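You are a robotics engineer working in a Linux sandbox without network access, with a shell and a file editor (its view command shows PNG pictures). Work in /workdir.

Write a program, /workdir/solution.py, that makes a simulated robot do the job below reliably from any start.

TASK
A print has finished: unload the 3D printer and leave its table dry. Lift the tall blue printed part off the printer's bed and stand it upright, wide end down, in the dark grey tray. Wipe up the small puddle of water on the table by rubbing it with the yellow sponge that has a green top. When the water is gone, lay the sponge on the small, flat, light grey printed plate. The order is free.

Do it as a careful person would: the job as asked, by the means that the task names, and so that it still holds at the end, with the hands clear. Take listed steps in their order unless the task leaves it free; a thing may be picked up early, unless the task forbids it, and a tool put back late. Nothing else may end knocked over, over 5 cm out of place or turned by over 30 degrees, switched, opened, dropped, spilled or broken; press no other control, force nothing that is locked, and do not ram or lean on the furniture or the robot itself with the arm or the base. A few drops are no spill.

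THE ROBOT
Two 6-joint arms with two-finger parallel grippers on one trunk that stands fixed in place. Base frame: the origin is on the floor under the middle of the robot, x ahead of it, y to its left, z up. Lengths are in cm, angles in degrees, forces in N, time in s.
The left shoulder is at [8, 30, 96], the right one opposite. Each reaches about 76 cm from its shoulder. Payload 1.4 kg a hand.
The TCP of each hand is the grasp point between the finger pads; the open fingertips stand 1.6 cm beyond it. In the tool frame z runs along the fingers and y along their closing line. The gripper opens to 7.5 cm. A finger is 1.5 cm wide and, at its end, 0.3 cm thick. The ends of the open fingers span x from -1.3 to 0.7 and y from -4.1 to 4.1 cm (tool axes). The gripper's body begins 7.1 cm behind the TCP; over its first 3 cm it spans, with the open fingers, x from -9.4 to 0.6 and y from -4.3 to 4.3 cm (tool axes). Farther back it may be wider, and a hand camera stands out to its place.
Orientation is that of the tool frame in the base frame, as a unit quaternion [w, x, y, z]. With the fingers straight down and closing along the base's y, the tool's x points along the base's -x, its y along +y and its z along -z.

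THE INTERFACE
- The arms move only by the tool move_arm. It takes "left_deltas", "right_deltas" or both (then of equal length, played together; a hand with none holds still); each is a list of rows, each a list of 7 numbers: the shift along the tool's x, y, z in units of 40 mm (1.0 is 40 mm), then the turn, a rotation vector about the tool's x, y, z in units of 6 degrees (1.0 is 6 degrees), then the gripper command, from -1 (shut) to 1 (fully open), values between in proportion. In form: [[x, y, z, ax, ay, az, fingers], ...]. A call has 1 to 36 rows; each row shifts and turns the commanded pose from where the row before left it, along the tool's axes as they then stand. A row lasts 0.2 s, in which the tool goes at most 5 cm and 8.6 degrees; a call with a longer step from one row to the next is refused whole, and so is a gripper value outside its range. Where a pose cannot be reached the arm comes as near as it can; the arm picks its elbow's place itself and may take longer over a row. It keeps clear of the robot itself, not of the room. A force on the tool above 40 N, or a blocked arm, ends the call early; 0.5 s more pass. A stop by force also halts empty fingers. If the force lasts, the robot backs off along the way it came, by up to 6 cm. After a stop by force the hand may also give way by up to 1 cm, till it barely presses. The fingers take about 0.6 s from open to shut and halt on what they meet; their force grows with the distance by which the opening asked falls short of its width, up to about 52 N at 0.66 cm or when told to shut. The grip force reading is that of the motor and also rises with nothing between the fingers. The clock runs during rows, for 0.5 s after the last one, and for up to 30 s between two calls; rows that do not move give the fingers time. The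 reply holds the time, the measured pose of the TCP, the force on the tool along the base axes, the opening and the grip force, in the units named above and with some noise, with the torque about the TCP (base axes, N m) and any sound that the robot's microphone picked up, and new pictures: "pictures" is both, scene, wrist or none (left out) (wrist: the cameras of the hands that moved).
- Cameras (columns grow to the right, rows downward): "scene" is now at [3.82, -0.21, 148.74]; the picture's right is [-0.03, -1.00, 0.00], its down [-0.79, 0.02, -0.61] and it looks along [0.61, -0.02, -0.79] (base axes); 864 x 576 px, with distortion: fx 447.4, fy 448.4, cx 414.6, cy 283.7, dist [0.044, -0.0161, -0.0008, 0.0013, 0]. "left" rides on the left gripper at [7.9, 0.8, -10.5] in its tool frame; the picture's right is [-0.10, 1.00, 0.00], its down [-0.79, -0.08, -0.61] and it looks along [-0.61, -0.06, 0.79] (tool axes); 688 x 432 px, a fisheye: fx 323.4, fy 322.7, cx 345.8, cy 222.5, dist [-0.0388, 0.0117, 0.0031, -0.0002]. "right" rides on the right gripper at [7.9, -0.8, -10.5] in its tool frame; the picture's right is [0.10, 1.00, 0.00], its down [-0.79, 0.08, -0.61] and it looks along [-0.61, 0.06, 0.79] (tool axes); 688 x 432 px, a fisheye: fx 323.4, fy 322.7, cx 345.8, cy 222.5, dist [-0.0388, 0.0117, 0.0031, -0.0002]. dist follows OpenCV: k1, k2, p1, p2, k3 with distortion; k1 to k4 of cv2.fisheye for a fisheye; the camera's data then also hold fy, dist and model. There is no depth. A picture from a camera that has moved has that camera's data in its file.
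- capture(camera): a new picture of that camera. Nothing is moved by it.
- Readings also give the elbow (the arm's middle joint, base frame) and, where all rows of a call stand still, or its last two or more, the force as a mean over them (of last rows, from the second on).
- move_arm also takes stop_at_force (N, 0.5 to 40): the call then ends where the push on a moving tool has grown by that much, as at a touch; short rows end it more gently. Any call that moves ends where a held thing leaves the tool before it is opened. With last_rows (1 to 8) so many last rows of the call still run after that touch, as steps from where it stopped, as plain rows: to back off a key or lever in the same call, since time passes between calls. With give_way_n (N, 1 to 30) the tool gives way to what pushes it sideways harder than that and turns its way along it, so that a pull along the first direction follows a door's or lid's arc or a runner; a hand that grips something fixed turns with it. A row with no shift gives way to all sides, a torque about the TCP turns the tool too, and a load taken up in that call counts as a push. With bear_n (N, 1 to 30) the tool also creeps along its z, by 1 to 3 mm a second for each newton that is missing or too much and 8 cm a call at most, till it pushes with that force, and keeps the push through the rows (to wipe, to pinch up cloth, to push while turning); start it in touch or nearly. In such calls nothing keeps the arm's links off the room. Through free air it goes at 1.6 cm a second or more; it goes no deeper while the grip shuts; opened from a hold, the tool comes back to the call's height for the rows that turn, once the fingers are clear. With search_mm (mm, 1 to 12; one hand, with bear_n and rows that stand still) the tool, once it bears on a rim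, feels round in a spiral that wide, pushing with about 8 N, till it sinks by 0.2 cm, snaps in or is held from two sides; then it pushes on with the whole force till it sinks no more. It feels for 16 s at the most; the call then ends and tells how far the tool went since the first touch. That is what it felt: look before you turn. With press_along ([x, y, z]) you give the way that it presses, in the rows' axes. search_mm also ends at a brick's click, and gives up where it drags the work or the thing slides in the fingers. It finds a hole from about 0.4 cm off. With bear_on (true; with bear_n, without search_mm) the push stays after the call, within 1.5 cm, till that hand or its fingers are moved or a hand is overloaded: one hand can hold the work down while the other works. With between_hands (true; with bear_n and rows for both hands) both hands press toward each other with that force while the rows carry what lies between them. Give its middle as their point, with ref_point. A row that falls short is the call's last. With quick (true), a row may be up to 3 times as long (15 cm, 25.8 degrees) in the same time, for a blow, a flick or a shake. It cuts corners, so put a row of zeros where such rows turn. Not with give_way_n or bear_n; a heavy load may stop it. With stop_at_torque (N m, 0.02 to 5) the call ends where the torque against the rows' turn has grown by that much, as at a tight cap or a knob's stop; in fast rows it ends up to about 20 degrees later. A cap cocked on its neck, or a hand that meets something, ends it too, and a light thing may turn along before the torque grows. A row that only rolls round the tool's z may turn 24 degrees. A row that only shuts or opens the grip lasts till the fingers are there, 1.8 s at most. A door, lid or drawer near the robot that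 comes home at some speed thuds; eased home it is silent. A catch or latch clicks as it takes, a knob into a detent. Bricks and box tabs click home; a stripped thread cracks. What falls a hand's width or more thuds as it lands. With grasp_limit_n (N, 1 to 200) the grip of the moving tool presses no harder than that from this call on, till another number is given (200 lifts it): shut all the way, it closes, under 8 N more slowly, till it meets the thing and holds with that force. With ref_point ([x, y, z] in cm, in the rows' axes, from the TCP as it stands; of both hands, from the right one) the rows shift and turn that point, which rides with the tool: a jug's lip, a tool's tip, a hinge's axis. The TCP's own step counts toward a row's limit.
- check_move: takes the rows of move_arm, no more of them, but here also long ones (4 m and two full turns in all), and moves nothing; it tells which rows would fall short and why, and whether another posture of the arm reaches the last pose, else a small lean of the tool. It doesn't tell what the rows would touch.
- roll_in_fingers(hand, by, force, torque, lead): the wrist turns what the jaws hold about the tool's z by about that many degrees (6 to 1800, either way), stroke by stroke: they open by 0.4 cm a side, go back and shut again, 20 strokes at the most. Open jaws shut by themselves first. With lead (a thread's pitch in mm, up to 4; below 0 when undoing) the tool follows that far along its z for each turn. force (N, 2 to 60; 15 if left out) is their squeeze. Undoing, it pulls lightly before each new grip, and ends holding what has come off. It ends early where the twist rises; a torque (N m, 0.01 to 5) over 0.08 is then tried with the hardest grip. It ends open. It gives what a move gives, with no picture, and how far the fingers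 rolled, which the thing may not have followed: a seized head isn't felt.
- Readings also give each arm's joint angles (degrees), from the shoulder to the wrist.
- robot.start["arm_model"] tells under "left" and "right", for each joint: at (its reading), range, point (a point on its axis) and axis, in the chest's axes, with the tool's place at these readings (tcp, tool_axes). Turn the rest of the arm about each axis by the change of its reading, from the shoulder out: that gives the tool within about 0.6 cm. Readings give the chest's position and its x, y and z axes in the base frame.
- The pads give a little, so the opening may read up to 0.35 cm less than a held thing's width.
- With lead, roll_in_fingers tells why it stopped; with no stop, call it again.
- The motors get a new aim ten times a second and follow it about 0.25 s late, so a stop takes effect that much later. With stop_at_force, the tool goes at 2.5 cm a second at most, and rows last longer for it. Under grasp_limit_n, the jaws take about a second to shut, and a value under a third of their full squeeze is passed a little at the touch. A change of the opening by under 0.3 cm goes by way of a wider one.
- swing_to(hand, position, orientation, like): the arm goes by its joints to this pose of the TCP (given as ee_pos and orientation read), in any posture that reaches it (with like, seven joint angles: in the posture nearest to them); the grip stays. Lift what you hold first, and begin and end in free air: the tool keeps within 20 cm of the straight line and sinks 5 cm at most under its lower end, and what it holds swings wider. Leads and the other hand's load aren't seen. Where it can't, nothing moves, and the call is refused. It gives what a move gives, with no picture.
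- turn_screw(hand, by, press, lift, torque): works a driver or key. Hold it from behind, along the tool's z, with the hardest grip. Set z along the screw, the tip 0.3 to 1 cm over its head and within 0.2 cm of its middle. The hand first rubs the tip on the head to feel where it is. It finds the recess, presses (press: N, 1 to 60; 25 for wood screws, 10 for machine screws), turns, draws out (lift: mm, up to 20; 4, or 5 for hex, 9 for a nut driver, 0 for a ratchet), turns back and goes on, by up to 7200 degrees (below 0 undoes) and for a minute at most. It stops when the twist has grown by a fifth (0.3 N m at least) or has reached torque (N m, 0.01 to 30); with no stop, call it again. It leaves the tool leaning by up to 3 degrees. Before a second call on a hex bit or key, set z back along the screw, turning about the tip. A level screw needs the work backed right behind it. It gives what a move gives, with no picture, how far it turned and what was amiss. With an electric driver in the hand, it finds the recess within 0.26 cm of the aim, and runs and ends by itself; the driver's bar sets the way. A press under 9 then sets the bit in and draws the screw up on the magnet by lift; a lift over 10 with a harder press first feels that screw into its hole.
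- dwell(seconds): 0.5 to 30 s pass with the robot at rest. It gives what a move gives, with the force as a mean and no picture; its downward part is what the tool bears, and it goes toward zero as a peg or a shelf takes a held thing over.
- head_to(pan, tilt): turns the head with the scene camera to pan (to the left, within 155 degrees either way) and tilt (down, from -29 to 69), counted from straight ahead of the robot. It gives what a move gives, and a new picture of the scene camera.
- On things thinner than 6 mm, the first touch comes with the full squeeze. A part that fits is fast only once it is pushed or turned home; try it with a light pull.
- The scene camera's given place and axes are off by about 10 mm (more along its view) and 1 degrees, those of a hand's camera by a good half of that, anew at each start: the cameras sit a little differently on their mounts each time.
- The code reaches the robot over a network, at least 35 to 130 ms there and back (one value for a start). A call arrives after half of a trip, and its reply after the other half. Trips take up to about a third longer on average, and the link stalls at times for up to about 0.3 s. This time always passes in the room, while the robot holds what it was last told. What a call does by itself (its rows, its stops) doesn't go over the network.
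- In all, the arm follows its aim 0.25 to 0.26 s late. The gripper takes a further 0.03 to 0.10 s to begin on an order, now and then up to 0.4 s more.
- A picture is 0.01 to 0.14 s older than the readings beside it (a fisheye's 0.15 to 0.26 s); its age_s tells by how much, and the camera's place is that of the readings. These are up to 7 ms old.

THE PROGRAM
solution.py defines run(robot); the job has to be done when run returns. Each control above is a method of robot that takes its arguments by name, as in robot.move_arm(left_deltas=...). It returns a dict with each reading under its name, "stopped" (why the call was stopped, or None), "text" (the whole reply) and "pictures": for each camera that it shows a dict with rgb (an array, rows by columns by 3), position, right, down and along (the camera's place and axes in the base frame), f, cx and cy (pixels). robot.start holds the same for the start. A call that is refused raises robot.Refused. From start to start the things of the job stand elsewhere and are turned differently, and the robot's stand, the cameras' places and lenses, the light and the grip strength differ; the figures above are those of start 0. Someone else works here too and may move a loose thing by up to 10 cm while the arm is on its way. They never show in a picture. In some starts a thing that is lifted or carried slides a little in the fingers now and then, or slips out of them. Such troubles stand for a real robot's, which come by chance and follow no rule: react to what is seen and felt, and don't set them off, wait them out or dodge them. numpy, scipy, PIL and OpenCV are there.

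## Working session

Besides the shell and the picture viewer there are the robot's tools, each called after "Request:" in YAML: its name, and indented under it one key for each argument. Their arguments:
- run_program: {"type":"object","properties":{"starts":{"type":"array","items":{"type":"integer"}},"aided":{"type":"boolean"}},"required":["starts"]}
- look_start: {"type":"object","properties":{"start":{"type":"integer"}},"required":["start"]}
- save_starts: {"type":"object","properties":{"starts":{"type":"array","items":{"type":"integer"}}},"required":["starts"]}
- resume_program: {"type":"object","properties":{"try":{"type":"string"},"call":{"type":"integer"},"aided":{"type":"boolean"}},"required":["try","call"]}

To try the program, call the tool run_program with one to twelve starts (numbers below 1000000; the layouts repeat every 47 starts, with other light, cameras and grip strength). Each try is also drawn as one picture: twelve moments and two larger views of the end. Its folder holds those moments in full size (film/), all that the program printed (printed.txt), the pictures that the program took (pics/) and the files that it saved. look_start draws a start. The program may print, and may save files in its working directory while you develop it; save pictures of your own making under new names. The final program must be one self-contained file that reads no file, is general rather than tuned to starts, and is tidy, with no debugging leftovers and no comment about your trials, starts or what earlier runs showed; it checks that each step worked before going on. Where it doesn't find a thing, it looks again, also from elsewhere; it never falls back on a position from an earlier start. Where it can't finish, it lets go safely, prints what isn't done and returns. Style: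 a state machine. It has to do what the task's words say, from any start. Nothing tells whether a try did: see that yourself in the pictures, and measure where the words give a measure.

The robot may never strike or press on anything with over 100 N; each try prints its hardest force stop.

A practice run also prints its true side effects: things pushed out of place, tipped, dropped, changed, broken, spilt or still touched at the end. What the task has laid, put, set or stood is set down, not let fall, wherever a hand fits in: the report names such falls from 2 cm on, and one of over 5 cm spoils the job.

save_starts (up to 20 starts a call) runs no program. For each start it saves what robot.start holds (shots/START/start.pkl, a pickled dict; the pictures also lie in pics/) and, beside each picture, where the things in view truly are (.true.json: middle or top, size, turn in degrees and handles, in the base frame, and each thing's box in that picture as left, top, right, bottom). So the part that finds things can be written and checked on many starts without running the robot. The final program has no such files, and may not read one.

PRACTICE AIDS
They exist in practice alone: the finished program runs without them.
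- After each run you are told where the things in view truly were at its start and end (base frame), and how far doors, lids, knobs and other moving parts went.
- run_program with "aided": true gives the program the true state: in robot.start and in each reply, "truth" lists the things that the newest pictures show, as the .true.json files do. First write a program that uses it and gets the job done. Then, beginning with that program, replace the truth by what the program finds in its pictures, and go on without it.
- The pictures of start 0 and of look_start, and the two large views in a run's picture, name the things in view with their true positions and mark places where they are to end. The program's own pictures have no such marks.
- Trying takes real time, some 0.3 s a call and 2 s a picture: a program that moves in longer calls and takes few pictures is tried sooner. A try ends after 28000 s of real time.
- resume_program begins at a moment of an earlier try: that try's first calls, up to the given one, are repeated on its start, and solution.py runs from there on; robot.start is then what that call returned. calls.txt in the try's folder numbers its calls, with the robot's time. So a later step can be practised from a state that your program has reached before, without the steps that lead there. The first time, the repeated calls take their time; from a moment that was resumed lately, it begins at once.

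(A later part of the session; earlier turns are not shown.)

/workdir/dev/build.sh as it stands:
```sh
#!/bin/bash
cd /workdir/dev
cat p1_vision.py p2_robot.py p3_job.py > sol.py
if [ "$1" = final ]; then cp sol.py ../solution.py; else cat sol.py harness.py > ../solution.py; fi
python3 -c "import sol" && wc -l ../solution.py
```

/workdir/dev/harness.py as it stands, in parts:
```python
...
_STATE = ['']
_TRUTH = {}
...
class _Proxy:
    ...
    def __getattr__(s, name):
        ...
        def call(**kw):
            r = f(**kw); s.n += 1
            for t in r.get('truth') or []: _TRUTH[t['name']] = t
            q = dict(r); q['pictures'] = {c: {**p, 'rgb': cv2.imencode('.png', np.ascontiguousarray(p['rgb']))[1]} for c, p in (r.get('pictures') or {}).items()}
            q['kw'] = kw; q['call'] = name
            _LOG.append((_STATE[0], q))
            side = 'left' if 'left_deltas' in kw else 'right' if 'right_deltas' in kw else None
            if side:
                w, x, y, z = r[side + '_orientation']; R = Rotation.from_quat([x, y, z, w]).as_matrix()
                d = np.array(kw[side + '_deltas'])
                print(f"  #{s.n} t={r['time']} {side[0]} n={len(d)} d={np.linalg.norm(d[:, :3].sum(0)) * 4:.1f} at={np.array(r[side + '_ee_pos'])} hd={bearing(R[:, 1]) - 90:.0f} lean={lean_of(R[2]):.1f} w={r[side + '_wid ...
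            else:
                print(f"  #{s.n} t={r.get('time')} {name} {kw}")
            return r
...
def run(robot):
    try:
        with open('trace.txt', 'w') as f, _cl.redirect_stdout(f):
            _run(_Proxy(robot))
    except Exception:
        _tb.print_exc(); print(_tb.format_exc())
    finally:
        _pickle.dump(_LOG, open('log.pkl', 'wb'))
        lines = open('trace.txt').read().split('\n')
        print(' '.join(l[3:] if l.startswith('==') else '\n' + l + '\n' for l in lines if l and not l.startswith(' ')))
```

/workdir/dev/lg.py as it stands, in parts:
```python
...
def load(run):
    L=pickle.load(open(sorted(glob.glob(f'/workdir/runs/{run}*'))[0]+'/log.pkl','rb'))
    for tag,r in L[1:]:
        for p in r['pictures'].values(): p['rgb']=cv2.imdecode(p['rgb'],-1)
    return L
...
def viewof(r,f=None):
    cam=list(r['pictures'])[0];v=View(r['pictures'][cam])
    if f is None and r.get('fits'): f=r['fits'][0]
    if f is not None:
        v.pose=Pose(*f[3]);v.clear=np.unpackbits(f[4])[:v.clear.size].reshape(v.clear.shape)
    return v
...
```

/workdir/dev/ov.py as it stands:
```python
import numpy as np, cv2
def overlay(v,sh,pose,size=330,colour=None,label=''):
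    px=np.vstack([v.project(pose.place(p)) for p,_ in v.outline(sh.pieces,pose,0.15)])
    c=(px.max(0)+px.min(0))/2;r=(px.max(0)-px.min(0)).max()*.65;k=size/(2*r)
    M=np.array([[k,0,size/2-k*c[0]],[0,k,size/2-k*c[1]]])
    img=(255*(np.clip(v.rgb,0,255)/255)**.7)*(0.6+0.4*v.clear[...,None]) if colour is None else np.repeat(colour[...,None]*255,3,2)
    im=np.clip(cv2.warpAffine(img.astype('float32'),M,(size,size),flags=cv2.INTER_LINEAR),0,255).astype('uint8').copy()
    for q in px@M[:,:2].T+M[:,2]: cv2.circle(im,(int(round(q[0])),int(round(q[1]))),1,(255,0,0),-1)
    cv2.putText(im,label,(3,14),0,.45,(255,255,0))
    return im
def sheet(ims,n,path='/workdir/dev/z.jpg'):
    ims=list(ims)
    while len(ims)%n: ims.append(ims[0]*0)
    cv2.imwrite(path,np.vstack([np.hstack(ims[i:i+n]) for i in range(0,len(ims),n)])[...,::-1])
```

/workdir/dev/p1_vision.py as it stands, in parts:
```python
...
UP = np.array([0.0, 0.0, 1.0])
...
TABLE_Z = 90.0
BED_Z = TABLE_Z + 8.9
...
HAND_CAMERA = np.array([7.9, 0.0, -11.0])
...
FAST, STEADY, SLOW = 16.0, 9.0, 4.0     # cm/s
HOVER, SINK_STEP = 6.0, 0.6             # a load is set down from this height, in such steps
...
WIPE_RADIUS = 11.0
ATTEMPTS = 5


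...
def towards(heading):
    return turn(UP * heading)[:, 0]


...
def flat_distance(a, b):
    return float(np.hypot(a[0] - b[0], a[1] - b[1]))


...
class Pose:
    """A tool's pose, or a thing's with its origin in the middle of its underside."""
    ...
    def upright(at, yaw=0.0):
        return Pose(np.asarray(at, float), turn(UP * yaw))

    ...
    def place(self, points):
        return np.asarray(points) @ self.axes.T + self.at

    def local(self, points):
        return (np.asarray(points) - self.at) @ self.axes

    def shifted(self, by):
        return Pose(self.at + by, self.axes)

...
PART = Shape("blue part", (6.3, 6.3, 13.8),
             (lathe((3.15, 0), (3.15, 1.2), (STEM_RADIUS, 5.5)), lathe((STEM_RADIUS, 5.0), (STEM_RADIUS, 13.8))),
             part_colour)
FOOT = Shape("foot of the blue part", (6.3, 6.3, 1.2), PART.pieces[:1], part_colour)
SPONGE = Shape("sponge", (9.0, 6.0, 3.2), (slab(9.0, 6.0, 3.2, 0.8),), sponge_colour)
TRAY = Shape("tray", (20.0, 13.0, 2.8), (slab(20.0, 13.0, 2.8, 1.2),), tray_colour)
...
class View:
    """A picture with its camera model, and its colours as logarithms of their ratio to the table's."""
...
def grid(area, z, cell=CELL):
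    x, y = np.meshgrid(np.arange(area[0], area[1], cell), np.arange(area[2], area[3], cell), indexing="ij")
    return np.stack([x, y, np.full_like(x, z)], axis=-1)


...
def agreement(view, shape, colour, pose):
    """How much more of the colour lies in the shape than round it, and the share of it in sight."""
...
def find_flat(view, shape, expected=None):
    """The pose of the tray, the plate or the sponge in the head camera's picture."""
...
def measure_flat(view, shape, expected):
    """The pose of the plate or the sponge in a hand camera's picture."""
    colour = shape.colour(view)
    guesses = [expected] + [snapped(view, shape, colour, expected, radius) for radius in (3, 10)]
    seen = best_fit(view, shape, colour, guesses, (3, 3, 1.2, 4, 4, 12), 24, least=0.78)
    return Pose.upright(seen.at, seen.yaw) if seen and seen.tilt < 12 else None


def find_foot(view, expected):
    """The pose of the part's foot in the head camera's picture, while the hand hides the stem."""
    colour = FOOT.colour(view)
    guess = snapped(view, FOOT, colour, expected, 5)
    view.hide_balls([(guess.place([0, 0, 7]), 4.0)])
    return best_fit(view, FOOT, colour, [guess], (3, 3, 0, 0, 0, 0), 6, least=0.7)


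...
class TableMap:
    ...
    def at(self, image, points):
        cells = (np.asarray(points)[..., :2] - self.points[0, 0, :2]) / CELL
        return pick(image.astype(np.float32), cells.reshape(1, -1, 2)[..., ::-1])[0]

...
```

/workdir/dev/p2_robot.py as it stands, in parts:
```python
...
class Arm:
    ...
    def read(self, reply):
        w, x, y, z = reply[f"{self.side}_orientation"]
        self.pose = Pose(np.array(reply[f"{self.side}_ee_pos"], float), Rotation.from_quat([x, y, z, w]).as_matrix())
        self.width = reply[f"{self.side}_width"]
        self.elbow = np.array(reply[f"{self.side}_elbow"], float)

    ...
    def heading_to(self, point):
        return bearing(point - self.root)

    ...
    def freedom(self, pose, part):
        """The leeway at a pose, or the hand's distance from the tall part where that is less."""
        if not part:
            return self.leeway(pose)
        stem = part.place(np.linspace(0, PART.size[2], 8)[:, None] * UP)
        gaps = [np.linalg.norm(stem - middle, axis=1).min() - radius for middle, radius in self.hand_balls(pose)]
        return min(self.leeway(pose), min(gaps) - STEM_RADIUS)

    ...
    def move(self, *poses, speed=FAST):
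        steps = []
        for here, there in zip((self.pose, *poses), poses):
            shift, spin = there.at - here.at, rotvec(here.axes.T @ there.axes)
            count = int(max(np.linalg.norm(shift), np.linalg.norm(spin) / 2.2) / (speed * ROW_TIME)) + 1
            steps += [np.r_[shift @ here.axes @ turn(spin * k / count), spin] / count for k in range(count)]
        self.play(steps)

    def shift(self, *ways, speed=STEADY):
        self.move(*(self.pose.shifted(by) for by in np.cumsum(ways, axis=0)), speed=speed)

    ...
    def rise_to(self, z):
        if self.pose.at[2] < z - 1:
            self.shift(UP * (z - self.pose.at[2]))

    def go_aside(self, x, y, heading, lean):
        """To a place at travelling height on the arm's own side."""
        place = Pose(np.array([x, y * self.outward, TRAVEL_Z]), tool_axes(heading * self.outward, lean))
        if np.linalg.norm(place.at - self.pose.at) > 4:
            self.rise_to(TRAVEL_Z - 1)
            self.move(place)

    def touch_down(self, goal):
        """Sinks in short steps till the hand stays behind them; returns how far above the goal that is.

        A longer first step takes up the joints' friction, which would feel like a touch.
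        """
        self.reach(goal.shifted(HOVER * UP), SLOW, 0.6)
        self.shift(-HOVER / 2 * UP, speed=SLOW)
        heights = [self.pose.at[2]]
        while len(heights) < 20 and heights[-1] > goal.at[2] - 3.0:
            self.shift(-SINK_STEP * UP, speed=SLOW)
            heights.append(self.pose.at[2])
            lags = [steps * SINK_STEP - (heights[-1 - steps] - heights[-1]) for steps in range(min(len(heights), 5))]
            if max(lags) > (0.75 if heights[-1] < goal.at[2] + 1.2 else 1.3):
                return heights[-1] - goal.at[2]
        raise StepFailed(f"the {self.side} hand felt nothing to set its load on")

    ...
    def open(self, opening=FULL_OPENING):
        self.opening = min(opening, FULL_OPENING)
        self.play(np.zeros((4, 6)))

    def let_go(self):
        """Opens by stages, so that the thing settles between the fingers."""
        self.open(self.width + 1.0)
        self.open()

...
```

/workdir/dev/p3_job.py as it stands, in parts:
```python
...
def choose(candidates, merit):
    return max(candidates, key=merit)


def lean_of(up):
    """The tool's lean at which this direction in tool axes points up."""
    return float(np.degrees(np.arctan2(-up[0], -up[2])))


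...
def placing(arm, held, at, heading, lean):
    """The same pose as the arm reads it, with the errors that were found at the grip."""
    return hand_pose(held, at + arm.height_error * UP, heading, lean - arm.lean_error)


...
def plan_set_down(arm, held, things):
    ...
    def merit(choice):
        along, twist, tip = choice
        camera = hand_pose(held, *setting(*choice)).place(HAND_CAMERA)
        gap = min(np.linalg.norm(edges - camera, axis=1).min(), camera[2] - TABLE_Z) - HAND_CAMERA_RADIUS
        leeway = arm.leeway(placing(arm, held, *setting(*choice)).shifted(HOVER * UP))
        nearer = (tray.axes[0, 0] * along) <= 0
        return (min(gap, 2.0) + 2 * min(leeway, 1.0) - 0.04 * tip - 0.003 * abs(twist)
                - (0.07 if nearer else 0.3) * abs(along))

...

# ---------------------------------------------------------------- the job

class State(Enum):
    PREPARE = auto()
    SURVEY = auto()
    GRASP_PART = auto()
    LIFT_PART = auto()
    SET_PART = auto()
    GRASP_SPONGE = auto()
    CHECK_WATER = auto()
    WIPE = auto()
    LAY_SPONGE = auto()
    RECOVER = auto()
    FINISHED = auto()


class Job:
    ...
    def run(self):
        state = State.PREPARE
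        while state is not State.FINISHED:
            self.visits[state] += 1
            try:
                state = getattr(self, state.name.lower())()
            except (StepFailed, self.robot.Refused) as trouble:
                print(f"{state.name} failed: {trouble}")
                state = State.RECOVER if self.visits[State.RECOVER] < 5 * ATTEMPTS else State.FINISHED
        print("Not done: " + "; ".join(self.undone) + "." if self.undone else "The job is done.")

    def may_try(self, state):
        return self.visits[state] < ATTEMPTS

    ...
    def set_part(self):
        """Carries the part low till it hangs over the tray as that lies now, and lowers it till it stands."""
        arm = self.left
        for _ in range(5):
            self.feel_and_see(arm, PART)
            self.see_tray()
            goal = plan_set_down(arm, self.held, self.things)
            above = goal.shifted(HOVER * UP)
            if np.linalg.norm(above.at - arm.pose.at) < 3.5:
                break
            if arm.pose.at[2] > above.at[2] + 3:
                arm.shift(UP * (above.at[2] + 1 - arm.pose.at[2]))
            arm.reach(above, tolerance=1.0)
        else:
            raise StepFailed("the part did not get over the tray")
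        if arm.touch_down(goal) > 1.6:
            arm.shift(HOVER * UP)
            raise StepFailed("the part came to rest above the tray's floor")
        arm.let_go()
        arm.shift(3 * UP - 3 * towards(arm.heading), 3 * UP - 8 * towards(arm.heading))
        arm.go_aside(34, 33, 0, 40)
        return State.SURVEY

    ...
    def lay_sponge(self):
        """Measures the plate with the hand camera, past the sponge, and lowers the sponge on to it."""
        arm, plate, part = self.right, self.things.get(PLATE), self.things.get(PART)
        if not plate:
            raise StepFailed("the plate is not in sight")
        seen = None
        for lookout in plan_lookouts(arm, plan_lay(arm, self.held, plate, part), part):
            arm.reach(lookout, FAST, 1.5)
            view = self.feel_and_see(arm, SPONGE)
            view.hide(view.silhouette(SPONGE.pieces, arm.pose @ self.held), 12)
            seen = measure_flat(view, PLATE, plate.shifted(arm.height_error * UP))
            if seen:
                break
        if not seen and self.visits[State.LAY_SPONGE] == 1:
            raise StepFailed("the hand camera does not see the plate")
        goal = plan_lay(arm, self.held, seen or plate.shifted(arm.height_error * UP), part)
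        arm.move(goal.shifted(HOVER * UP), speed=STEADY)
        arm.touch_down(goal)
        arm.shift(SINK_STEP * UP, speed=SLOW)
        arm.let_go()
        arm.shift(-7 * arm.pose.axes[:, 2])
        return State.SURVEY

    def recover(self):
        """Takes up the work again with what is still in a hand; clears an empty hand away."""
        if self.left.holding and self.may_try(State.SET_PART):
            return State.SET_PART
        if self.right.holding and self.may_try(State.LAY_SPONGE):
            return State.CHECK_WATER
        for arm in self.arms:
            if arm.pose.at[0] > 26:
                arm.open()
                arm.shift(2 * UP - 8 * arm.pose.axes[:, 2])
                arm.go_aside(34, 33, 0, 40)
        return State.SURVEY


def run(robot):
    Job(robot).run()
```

```bash
cd /workdir/dev; python3 - <<'E'
def sub(path,old,new):
    s=open(path).read();assert s.count(old)==1,(path,old,s.count(old));open(path,'w').write(s.replace(old,new))
V,R,J='p1_vision.py','p2_robot.py','p3_job.py'
s=open(J).read()
a,b=s.index('    def recover'),s.index('def run(robot)')
s=s[:a]+'''    def recover(self):
        """Takes up the work again with what is still in a hand; clears an empty hand away."""
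        for arm, last_step, first_step in ((self.left, State.SET_PART, State.SET_PART),
                                           (self.right, State.LAY_SPONGE, State.CHECK_WATER)):
            if arm.holding and self.may_try(last_step):
                return first_step
            if arm.holding and self.visits[State.PUT_DOWN] < ATTEMPTS:
                return State.PUT_DOWN
        for arm in self.arms:
            if arm.pose.at[0] > 26:
                arm.open()
                arm.withdraw()
        return State.SURVEY

    def put_down(self):
        """Gives up on the thing in the hand, and sets it on a free spot of the table."""
        arm = self.left if self.left.holding else self.right
        goal = plan_put_down(arm, self.held, self.table, self.things.get(PART) if arm is self.right else None)
        arm.rise_to(goal.at[2] + HOVER)
        arm.move(goal.shifted(HOVER * UP), speed=STEADY)
        arm.touch_down(goal)
        arm.let_go()
        arm.withdraw()
        return State.SURVEY


'''+s[b:]
s=s.replace('''

# ---------------------------------------------------------------- the job
''','''

def plan_put_down(arm, held, table, part):
    """A pose that sets a held thing on the table where there is room for it and for the hand camera."""
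    lean = lean_of(held.axes[:, 2])

    def putting(spot):
        return placing(arm, held, spot, arm.heading_to(spot), min(lean, max(lean - 12, 85)))

    def merit(spot):
        pose = putting(spot)
        room = table.at(table.room, [spot, pose.place(HAND_CAMERA)])
        return min(room[0] - 4, room[1], arm.freedom(pose, part), 5.0) - 0.03 * flat_distance(spot, arm.pose.at)

    return putting(choose(grid((38, 62, -44, 44), TABLE_Z, 4).reshape(-1, 3), merit))


# ---------------------------------------------------------------- the job
''')
open(J,'w').write(s)
sub(J,'''    RECOVER = auto()
''','''    RECOVER = auto()
    PUT_DOWN = auto()
''')
sub(J,"state = State.RECOVER if self.visits[State.RECOVER] < 5 * ATTEMPTS else State.FINISHED","state = State.RECOVER if self.visits[State.RECOVER] < SETBACKS + 2 * ATTEMPTS else State.FINISHED")
sub(J,"return self.visits[state] < ATTEMPTS","return self.visits[state] < ATTEMPTS and self.visits[State.RECOVER] < SETBACKS")
sub(V,"ATTEMPTS = 5\n","ATTEMPTS, SETBACKS = 6, 20              # tries at one step, and failed steps in all\n")
sub(J,'''        arm.shift(3 * UP - 3 * towards(arm.heading), 3 * UP - 8 * towards(arm.heading))
        arm.go_aside(34, 33, 0, 40)
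''','''        arm.withdraw()
''')
sub(J,'''        arm.shift(-7 * arm.pose.axes[:, 2])
''','''        arm.withdraw()
''')
sub(R,'''    def touch_down(''','''    def withdraw(self):
        """Draws the open fingers back from a thing; a level hand rises first, to lift its camera."""
        ahead = towards(self.heading)
        if self.pose.axes[2, 2] < -0.6:
            self.shift(-7 * self.pose.axes[:, 2])
        else:
            rise = 3 * UP if self.pose.at[2] < BED_Z + 7 else 0 * UP
            self.shift(rise - 3 * ahead, rise - 8 * ahead)
            self.go_aside(34, 33, 0, 40)

    def touch_down(''')
s=open('harness.py').read()
s=s.replace('''            for t in r.get('truth') or []: _TRUTH[t['name']] = t
''','''            for t in r.get('truth') or []:
                o = _TRUTH.get(t['name'])
                mine = {'blue printed part': ('LIFT_PART', 'SET_PART', 'RAISE_PART'), 'sponge': ('GRASP_SPONGE', 'CHECK_WATER', 'WIPE', 'LAY_SPONGE')}.get(t['name'], ())
                if o and 'centre' in t and np.linalg.norm(np.subtract(t['centre'], o['centre'])) > 1.5 and not (o['st'] in mine and (t['name'] != 'sponge' or o['st'] != 'GRASP_SPONGE' or o['centre'][2] > 94 or t['centre'][2] > 94)) and not (_STATE[0] in mine and t['centre'][2] > 94):
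                    print(f"MOVED {t['name']} {o['centre']} -> {t['centre']} yaw {o.get('yaw')} -> {t.get('yaw')} at #{s.n}")
                _TRUTH[t['name']] = {**t, 'st': _STATE[0]}
''')
s=s.replace('''        lines = open('trace.txt')''','''        if _TRUTH:
            for a, b in (('blue printed part', 'finished parts tray'), ('sponge', 'grey printed plate')):
                if a in _TRUTH and b in _TRUTH:
                    print(a[:6], Pose.upright(_TRUTH[b]['centre'], _TRUTH[b]['yaw']).local(_TRUTH[a]['centre']).round(1), _TRUTH[a].get('tilt', ''), end='; ')
        lines = open('trace.txt')''')
s=s.replace("print(' '.join(l[3:] if l.startswith('==') else '\\n' + l + '\\n' for l in lines if l and not l.startswith(' ')))","print(' '.join(l[3:] if l.startswith('==') else '\\n' + l + '\\n' for l in lines if l and not l.startswith(' ')).replace('PREPARE SURVEY GRASP_PART LIFT_PART SET_PART SURVEY', 'part-ok').replace('GRASP_SPONGE CHECK_WATER WIPE CHECK_WATER LAY_SPONGE SURVEY', 'sponge-ok'))")
open('harness.py','w').write(s)
E
./build.sh; python3 - <<'E'
import sys;sys.path.insert(0,'/workdir/dev')
from lg import *
import glob,os,time
# offline check of the new finders on logged pictures
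for d in sorted(glob.glob('/workdir/runs/00[78]*')):
    run=os.path.basename(d);L=load(run);n={}
    for k,(t,r) in enumerate(L[1:],1):
        T={q['name']:q for q in r.get('truth') or []}
        if n.get(t,0)>=2 or not r['pictures']:continue
        if t=='SET_PART' and 'scene' in r['pictures']:
            n[t]=n.get(t,0)+1
            f=r['fits'][0];v=View(r['pictures']['scene']);e=Pose(*f[5][0]);p=find_foot(v,e)
            tr=find_flat(View(r['pictures']['scene']),TRAY)
            print(run,k,'foot',None if p is None else (p.at-e.at,round(agreement(v,FOOT,FOOT.colour(v),p)[0],2)),'tray err',None if tr is None or 'finished parts tray' not in T else tr.at[:2]-T['finished parts tray']['centre'][:2],'hand err',e.place([0,0,6.9])-T['blue printed part']['centre'] if 'blue printed part' in T else '')
        if t=='GRASP_SPONGE' and r['right_width']>7 and 'sponge' in T:
            n[t]=n.get(t,0)+1
            f=r['fits'][0];v=viewof(r);e=Pose(*f[5][0]);t0=time.time();p=measure_flat(v,SPONGE,e);dt=time.time()-t0
            q=[measure_flat(v,SPONGE,e.shifted(np.array(w))) for w in([3,0,0],[0,-3,0],[-6,6,0])]
            print(run,k,'sponge',None if p is None else (p.place([0,0,1.6])-T['sponge']['centre'],round(p.yaw),round(agreement(v,SPONGE,SPONGE.colour(v),p)[0],2)),[None if x is None or p is None else round(flat_distance(x.at,p.at),1) for x in q],f'{dt:.1f}s')
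E
```

```text
1307 ../solution.py
007_start0 28 foot (array([1.89, 1.08, 0.  ]), 0.79) tray err [ 0.11 -1.18] hand err [ 0.62 -0.26 -1.34]
007_start0 32 foot (array([ 1.52, -1.  , -0.  ]), 0.83) tray err [ 0.12 -1.19] hand err [ 0.22 -0.18 -1.18]
007_start0 51 sponge (array([-1.29,  0.18,  0.17]), 174, 0.91) [0.0, 0.0, 0.0] 0.2s
007_start0 54 sponge (array([-0.84,  0.08, -0.09]), 175, 0.91) [0.0, 0.0, 0.0] 0.2s
007_start1 30 foot (array([ 1.97, -0.34,  0.  ]), 0.79) tray err [ 0.44 -0.69] hand err [-0.33 -0.17 -0.74]
007_start1 34 foot (array([ 2.4, -0.7, -0. ]), 0.88) tray err [ 0.5  -0.66] hand err [-0.35 -0.38 -1.01]
007_start1 53 sponge (array([-0.66, -0.68,  0.41]), 26, 0.91) [0.0, 0.0, 0.0] 0.2s
007_start1 56 sponge (array([-0.32, -0.46,  0.12]), 27, 0.91) [0.0, 0.0, 0.0] 0.2s
008_start2 28 foot (array([ 2.5 , -0.79,  0.  ]), 0.81) tray err [ 2.62 -0.49] hand err [0.01 0.26 0.08]
008_start2 32 foot None tray err [ 2.66 -0.4 ] hand err [-0.02 -0.1  -0.06]
008_start2 50 sponge (array([-0.4 , -1.28,  0.33]), 53, 0.89) [0.0, 0.0, 0.0] 0.2s
008_start2 53 sponge (array([-0.02, -0.94,  0.1 ]), 53, 0.89) [0.0, 0.0, 0.0] 0.3s
008_start3 32 foot (array([-0.08,  2.21,  0.  ]), 0.81) tray err [0.26 1.5 ] hand err [-0.01 -0.45 -0.02]
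008_start3 36 foot (array([-0.03,  2.3 ,  0.  ]), 0.88) tray err None hand err [-0.1  -0.43  0.19]
008_start3 57 sponge (array([-0.6 , -0.11,  0.92]), -178, 0.94) [0.0, 0.0, 0.0] 0.1s
008_start3 59 sponge (array([-0.4 , -0.15,  0.63]), -178, 0.94) [0.0, 0.0, 0.0] 0.2s
008_start4 78 sponge (array([-0.4 ,  0.29,  1.14]), 162, 0.92) [0.0, 0.0, 0.0] 0.2s
008_start4 80 sponge (array([-0.25,  0.65,  0.78]), 161, 0.89) [0.0, 0.0, 0.0] 0.2s
008_start5 28 foot (array([-0.27, -0.33,  0.  ]), 0.84) tray err [-0.04  0.19] hand err [ 0.44  0.25 -0.15]
008_start5 32 foot (array([-0.14, -0.25,  0.  ]), 0.92) tray err [0.03 0.25] hand err [ 0.55  0.25 -0.26]
008_start5 49 sponge (array([-0.12,  0.94,  0.37]), 106, 0.93) [0.0, 0.0, 0.0] 0.2s
008_start5 52 sponge (array([-0.21,  0.63,  0.24]), 106, 0.93) [0.0, 0.0, 0.0] 0.2s
008_start6 32 foot (array([ 1.36, -0.3 ,  0.  ]), 0.81) tray err [ 1.21 -0.35] hand err [-0.    0.09  0.02]
008_start6 36 foot None tray err [ 1.22 -0.24] hand err [-0.39 -0.27  0.23]
008_start6 67 sponge (array([-0.02, -1.44,  0.59]), 66, 0.88) [0.0, 0.0, 0.0] 0.2s
008_start6 70 sponge (array([ 0.03, -1.09,  0.4 ]), 67, 0.88) [0.0, 0.0, 0.0] 0.2s
008_start7 29 foot (array([-0.36, -0.9 , -0.  ]), 0.89) tray err [0.93 0.41] hand err [ 0.48  0.29 -0.14]
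008_start7 33 foot (array([ 0.66, -0.43, -0.  ]), 0.76) tray err [0.95 0.47] hand err [ 0.51  0.08 -0.27]
008_start7 51 sponge (array([-0.02,  0.39,  1.46]), 140, 0.95) [0.0, 0.0, 0.0] 0.2s
008_start7 53 sponge (array([-0.19, -0.02,  1.09]), 140, 0.94) [0.0, 0.0, 0.3] 0.2s
008_start8 27 foot (array([2.44, 1.28, 0.  ]), 0.72) tray err [3.01 0.68] hand err [ 0.29 -0.09  0.15]
008_start8 31 foot (array([2.94, 0.73, 0.  ]), 0.75) tray err None hand err [-0.11 -0.11  0.15]
008_start8 90 sponge (array([0.26, 1.27, 0.36]), 105, 0.88) [0.0, 0.0, 0.0] 0.2s
008_start8 93 sponge (array([0.04, 0.64, 0.31]), 106, 0.89) [0.0, 0.0, 0.0] 0.2s
008_start9 31 foot (array([-0.42,  0.9 , -0.  ]), 0.78) tray err [-0.    1.37] hand err [-0.31 -0.17 -0.14]
008_start9 35 foot None tray err None hand err [-0.05 -0.34  0.45]
008_start9 189 sponge (array([-0.32, -0.48,  0.35]), 77, 0.93) [0.0, 0.0, 0.0] 0.2s
008_start9 192 sponge (array([-0.16, -0.33,  0.24]), 77, 0.89) [0.0, 0.0, 0.0] 0.2s
```

```bash
cd /workdir/dev; cat > t9.py <<'E'
from lg import *
import glob,os,time
ims=[]
for d in sorted(glob.glob('/workdir/runs/00[78]*')):
    run=os.path.basename(d);L=load(run);n=0
    for k,(t,r) in enumerate(L[1:],1):
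        if n<2 and t=='SET_PART' and 'scene' in r['pictures']:
            n+=1
            f=r['fits'][0];v=View(r['pictures']['scene']);e=Pose(*f[5][0]);p=find_foot(v,e)
            ims.append(overlay(v,FOOT,p or e,240,label=f'{run[4:]} {k} {"" if p else "NONE"}'));ims.append(overlay(v,FOOT,p or e,240,colour=FOOT.colour(v)))
sheet(ims,6)
E
python3 t9.py
```

```text
(no output)
```

View /workdir/dev/z.jpg

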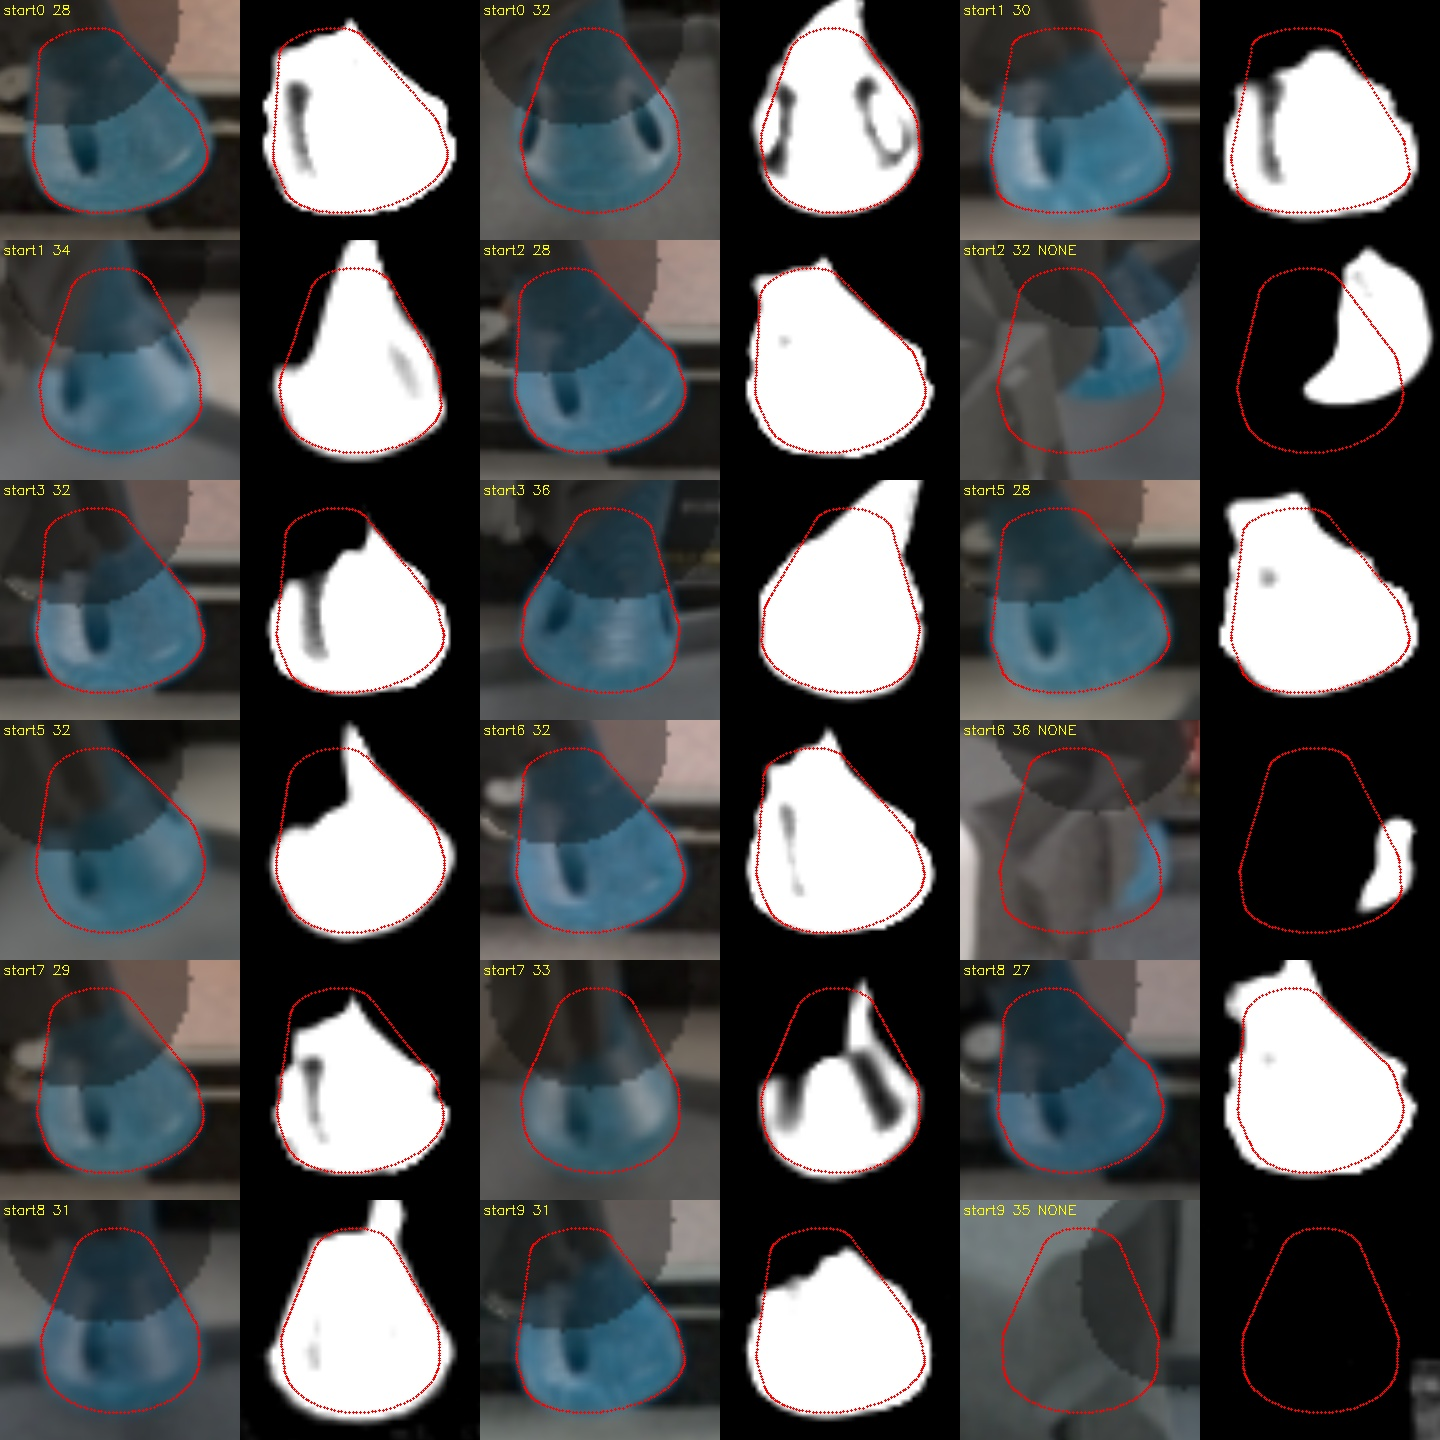

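```bash
cd /workdir/dev; grep -n "#30 \|#29 " ../runs/008_start2/trace.txt | cut -c1-120; sed -i 's/(3, 3, 0, 0, 0, 0), 6, least=0.7)/(3, 3, 0, 0, 0, 0), 6, least=0.63)/' p1_vision.py; sed -i 's/- 0.04 \* tip - 0.003 \* abs(twist)/- 0.04 * tip - 0.003 * abs(twist + 10) - 0.02 * max(twist, 0)/' p3_job.py; ./build.sh; python3 t7.py | cut -c1-95 | awk '$3>90'
```

```text
51:  #29 t=43.7 l n=4 d=6.4 at=[ 61.44  32.97 108.74] hd=3 lean=84.2 w=3.09 F=[0.2, -0.1, 1.2]  
52:  #30 t=45.7 l n=7 d=12.2 at=[ 58.51  21.44 105.84] hd=11 lean=80.2 w=3.09 F=[-1.2, 0.3, -2.3]  
1307 ../solution.py
 1 lean 96 sh 0.3 lw 0.7 lift 1.5/2 | set [-0.1  0.8] tw -10 tip  6 gap 2.1 lw 8.2 | sp lean 36
 3 lean 98 sh 0.3 lw 0.7 lift 1.8/0 | set [0.4 0.7] tw  10 tip 15 gap 1.8 lw 7.1 | sp lean 34 r
 4 lean 98 sh 0.3 lw 0.7 lift 1.8/0 | set [-3.8 -0.1] tw -30 tip  6 gap 1.7 lw 8.8 | sp lean 34
 6 lean 96 sh 0.3 lw 0.7 lift 1.5/2 | set [0.2 0.8] tw  10 tip  6 gap 2.1 lw 9.6 | sp lean 36 r
 9 lean 98 sh 0.3 lw 0.7 lift 1.8/0 | set [0.2 0.8] tw  10 tip  9 gap 1.9 lw 6.5 | sp lean 34 r
10 lean 96 sh 0.3 lw 0.7 lift 1.5/2 | set [ 3.8 -0.2] tw   0 tip  6 gap 2.0 lw 8.1 | sp lean 36
12 lean 96 sh 0.3 lw 0.7 lift 1.5/2 | set [0.2 0.8] tw   0 tip  6 gap 2.1 lw 9.6 | sp lean 36 r
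14 lean 96 sh 0.3 lw 0.7 lift 1.5/2 | set [0.2 0.8] tw  10 tip  6 gap 2.1 lw 9.1 | sp lean 36 r
16 lean 96 sh 0.3 lw 0.7 lift 1.5/2 | set [-0.3 -0.7] tw   0 tip  6 gap 2.0 lw 9.8 | sp lean 36
17 lean 96 sh 0.3 lw 0.7 lift 1.5/2 | set [0.3 0.7] tw  10 tip  6 gap 1.9 lw 9.6 | sp lean 36 r
18 lean 99 sh 0.6 lw 0.6 lift 1.8/0 | set [ 0.2 -0.8] tw -30 tip  9 gap 2.2 lw 3.3 | sp lean 34
19 lean 96 sh 0.3 lw 0.7 lift 1.5/2 | set [0.4 0.7] tw  10 tip 12 gap 2.0 lw 11.1 | sp lean 36 
20 lean 96 sh 0.3 lw 0.7 lift 1.5/2 | set [ 3.8 -0.2] tw -10 tip  6 gap 2.0 lw 7.8 | sp lean 36
24 lean 98 sh 0.3 lw 0.7 lift 1.8/0 | set [-0.4  0.7] tw -30 tip 15 gap 1.7 lw 3.8 | sp lean 34
26 lean 98 sh 0.3 lw 0.7 lift 1.8/0 | set [0.2 0.8] tw  10 tip  9 gap 2.1 lw 8.2 | sp lean 34 r
37 lean 96 sh 0.3 lw 0.7 lift 1.5/2 | set [-0.4 -0.7] tw  10 tip 12 gap 2.0 lw 9.3 | sp lean 36
38 lean 96 sh 0.3 lw 0.7 lift 1.5/2 | set [-0.3 -0.7] tw   0 tip  9 gap 2.0 lw 10.7 | sp lean 3
39 lean 98 sh 0.3 lw 0.7 lift 1.8/0 | set [-3.7  0.3] tw   0 tip 15 gap 1.8 lw 11.5 | sp lean 3
41 lean 96 sh 0.3 lw 0.7 lift 1.5/2 | set [0.1 0.8] tw -10 tip  6 gap 2.1 lw 8.2 | sp lean 36 r
42 lean 96 sh 0.3 lw 0.7 lift 1.5/2 | set [-0.3 -0.7] tw   0 tip 12 gap 2.3 lw 11.0 | sp lean 3
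43 lean 96 sh 0.3 lw 0.7 lift 1.5/2 | set [-0.4  0.7] tw -30 tip 15 gap 2.1 lw 13.0 | sp lean 3
```

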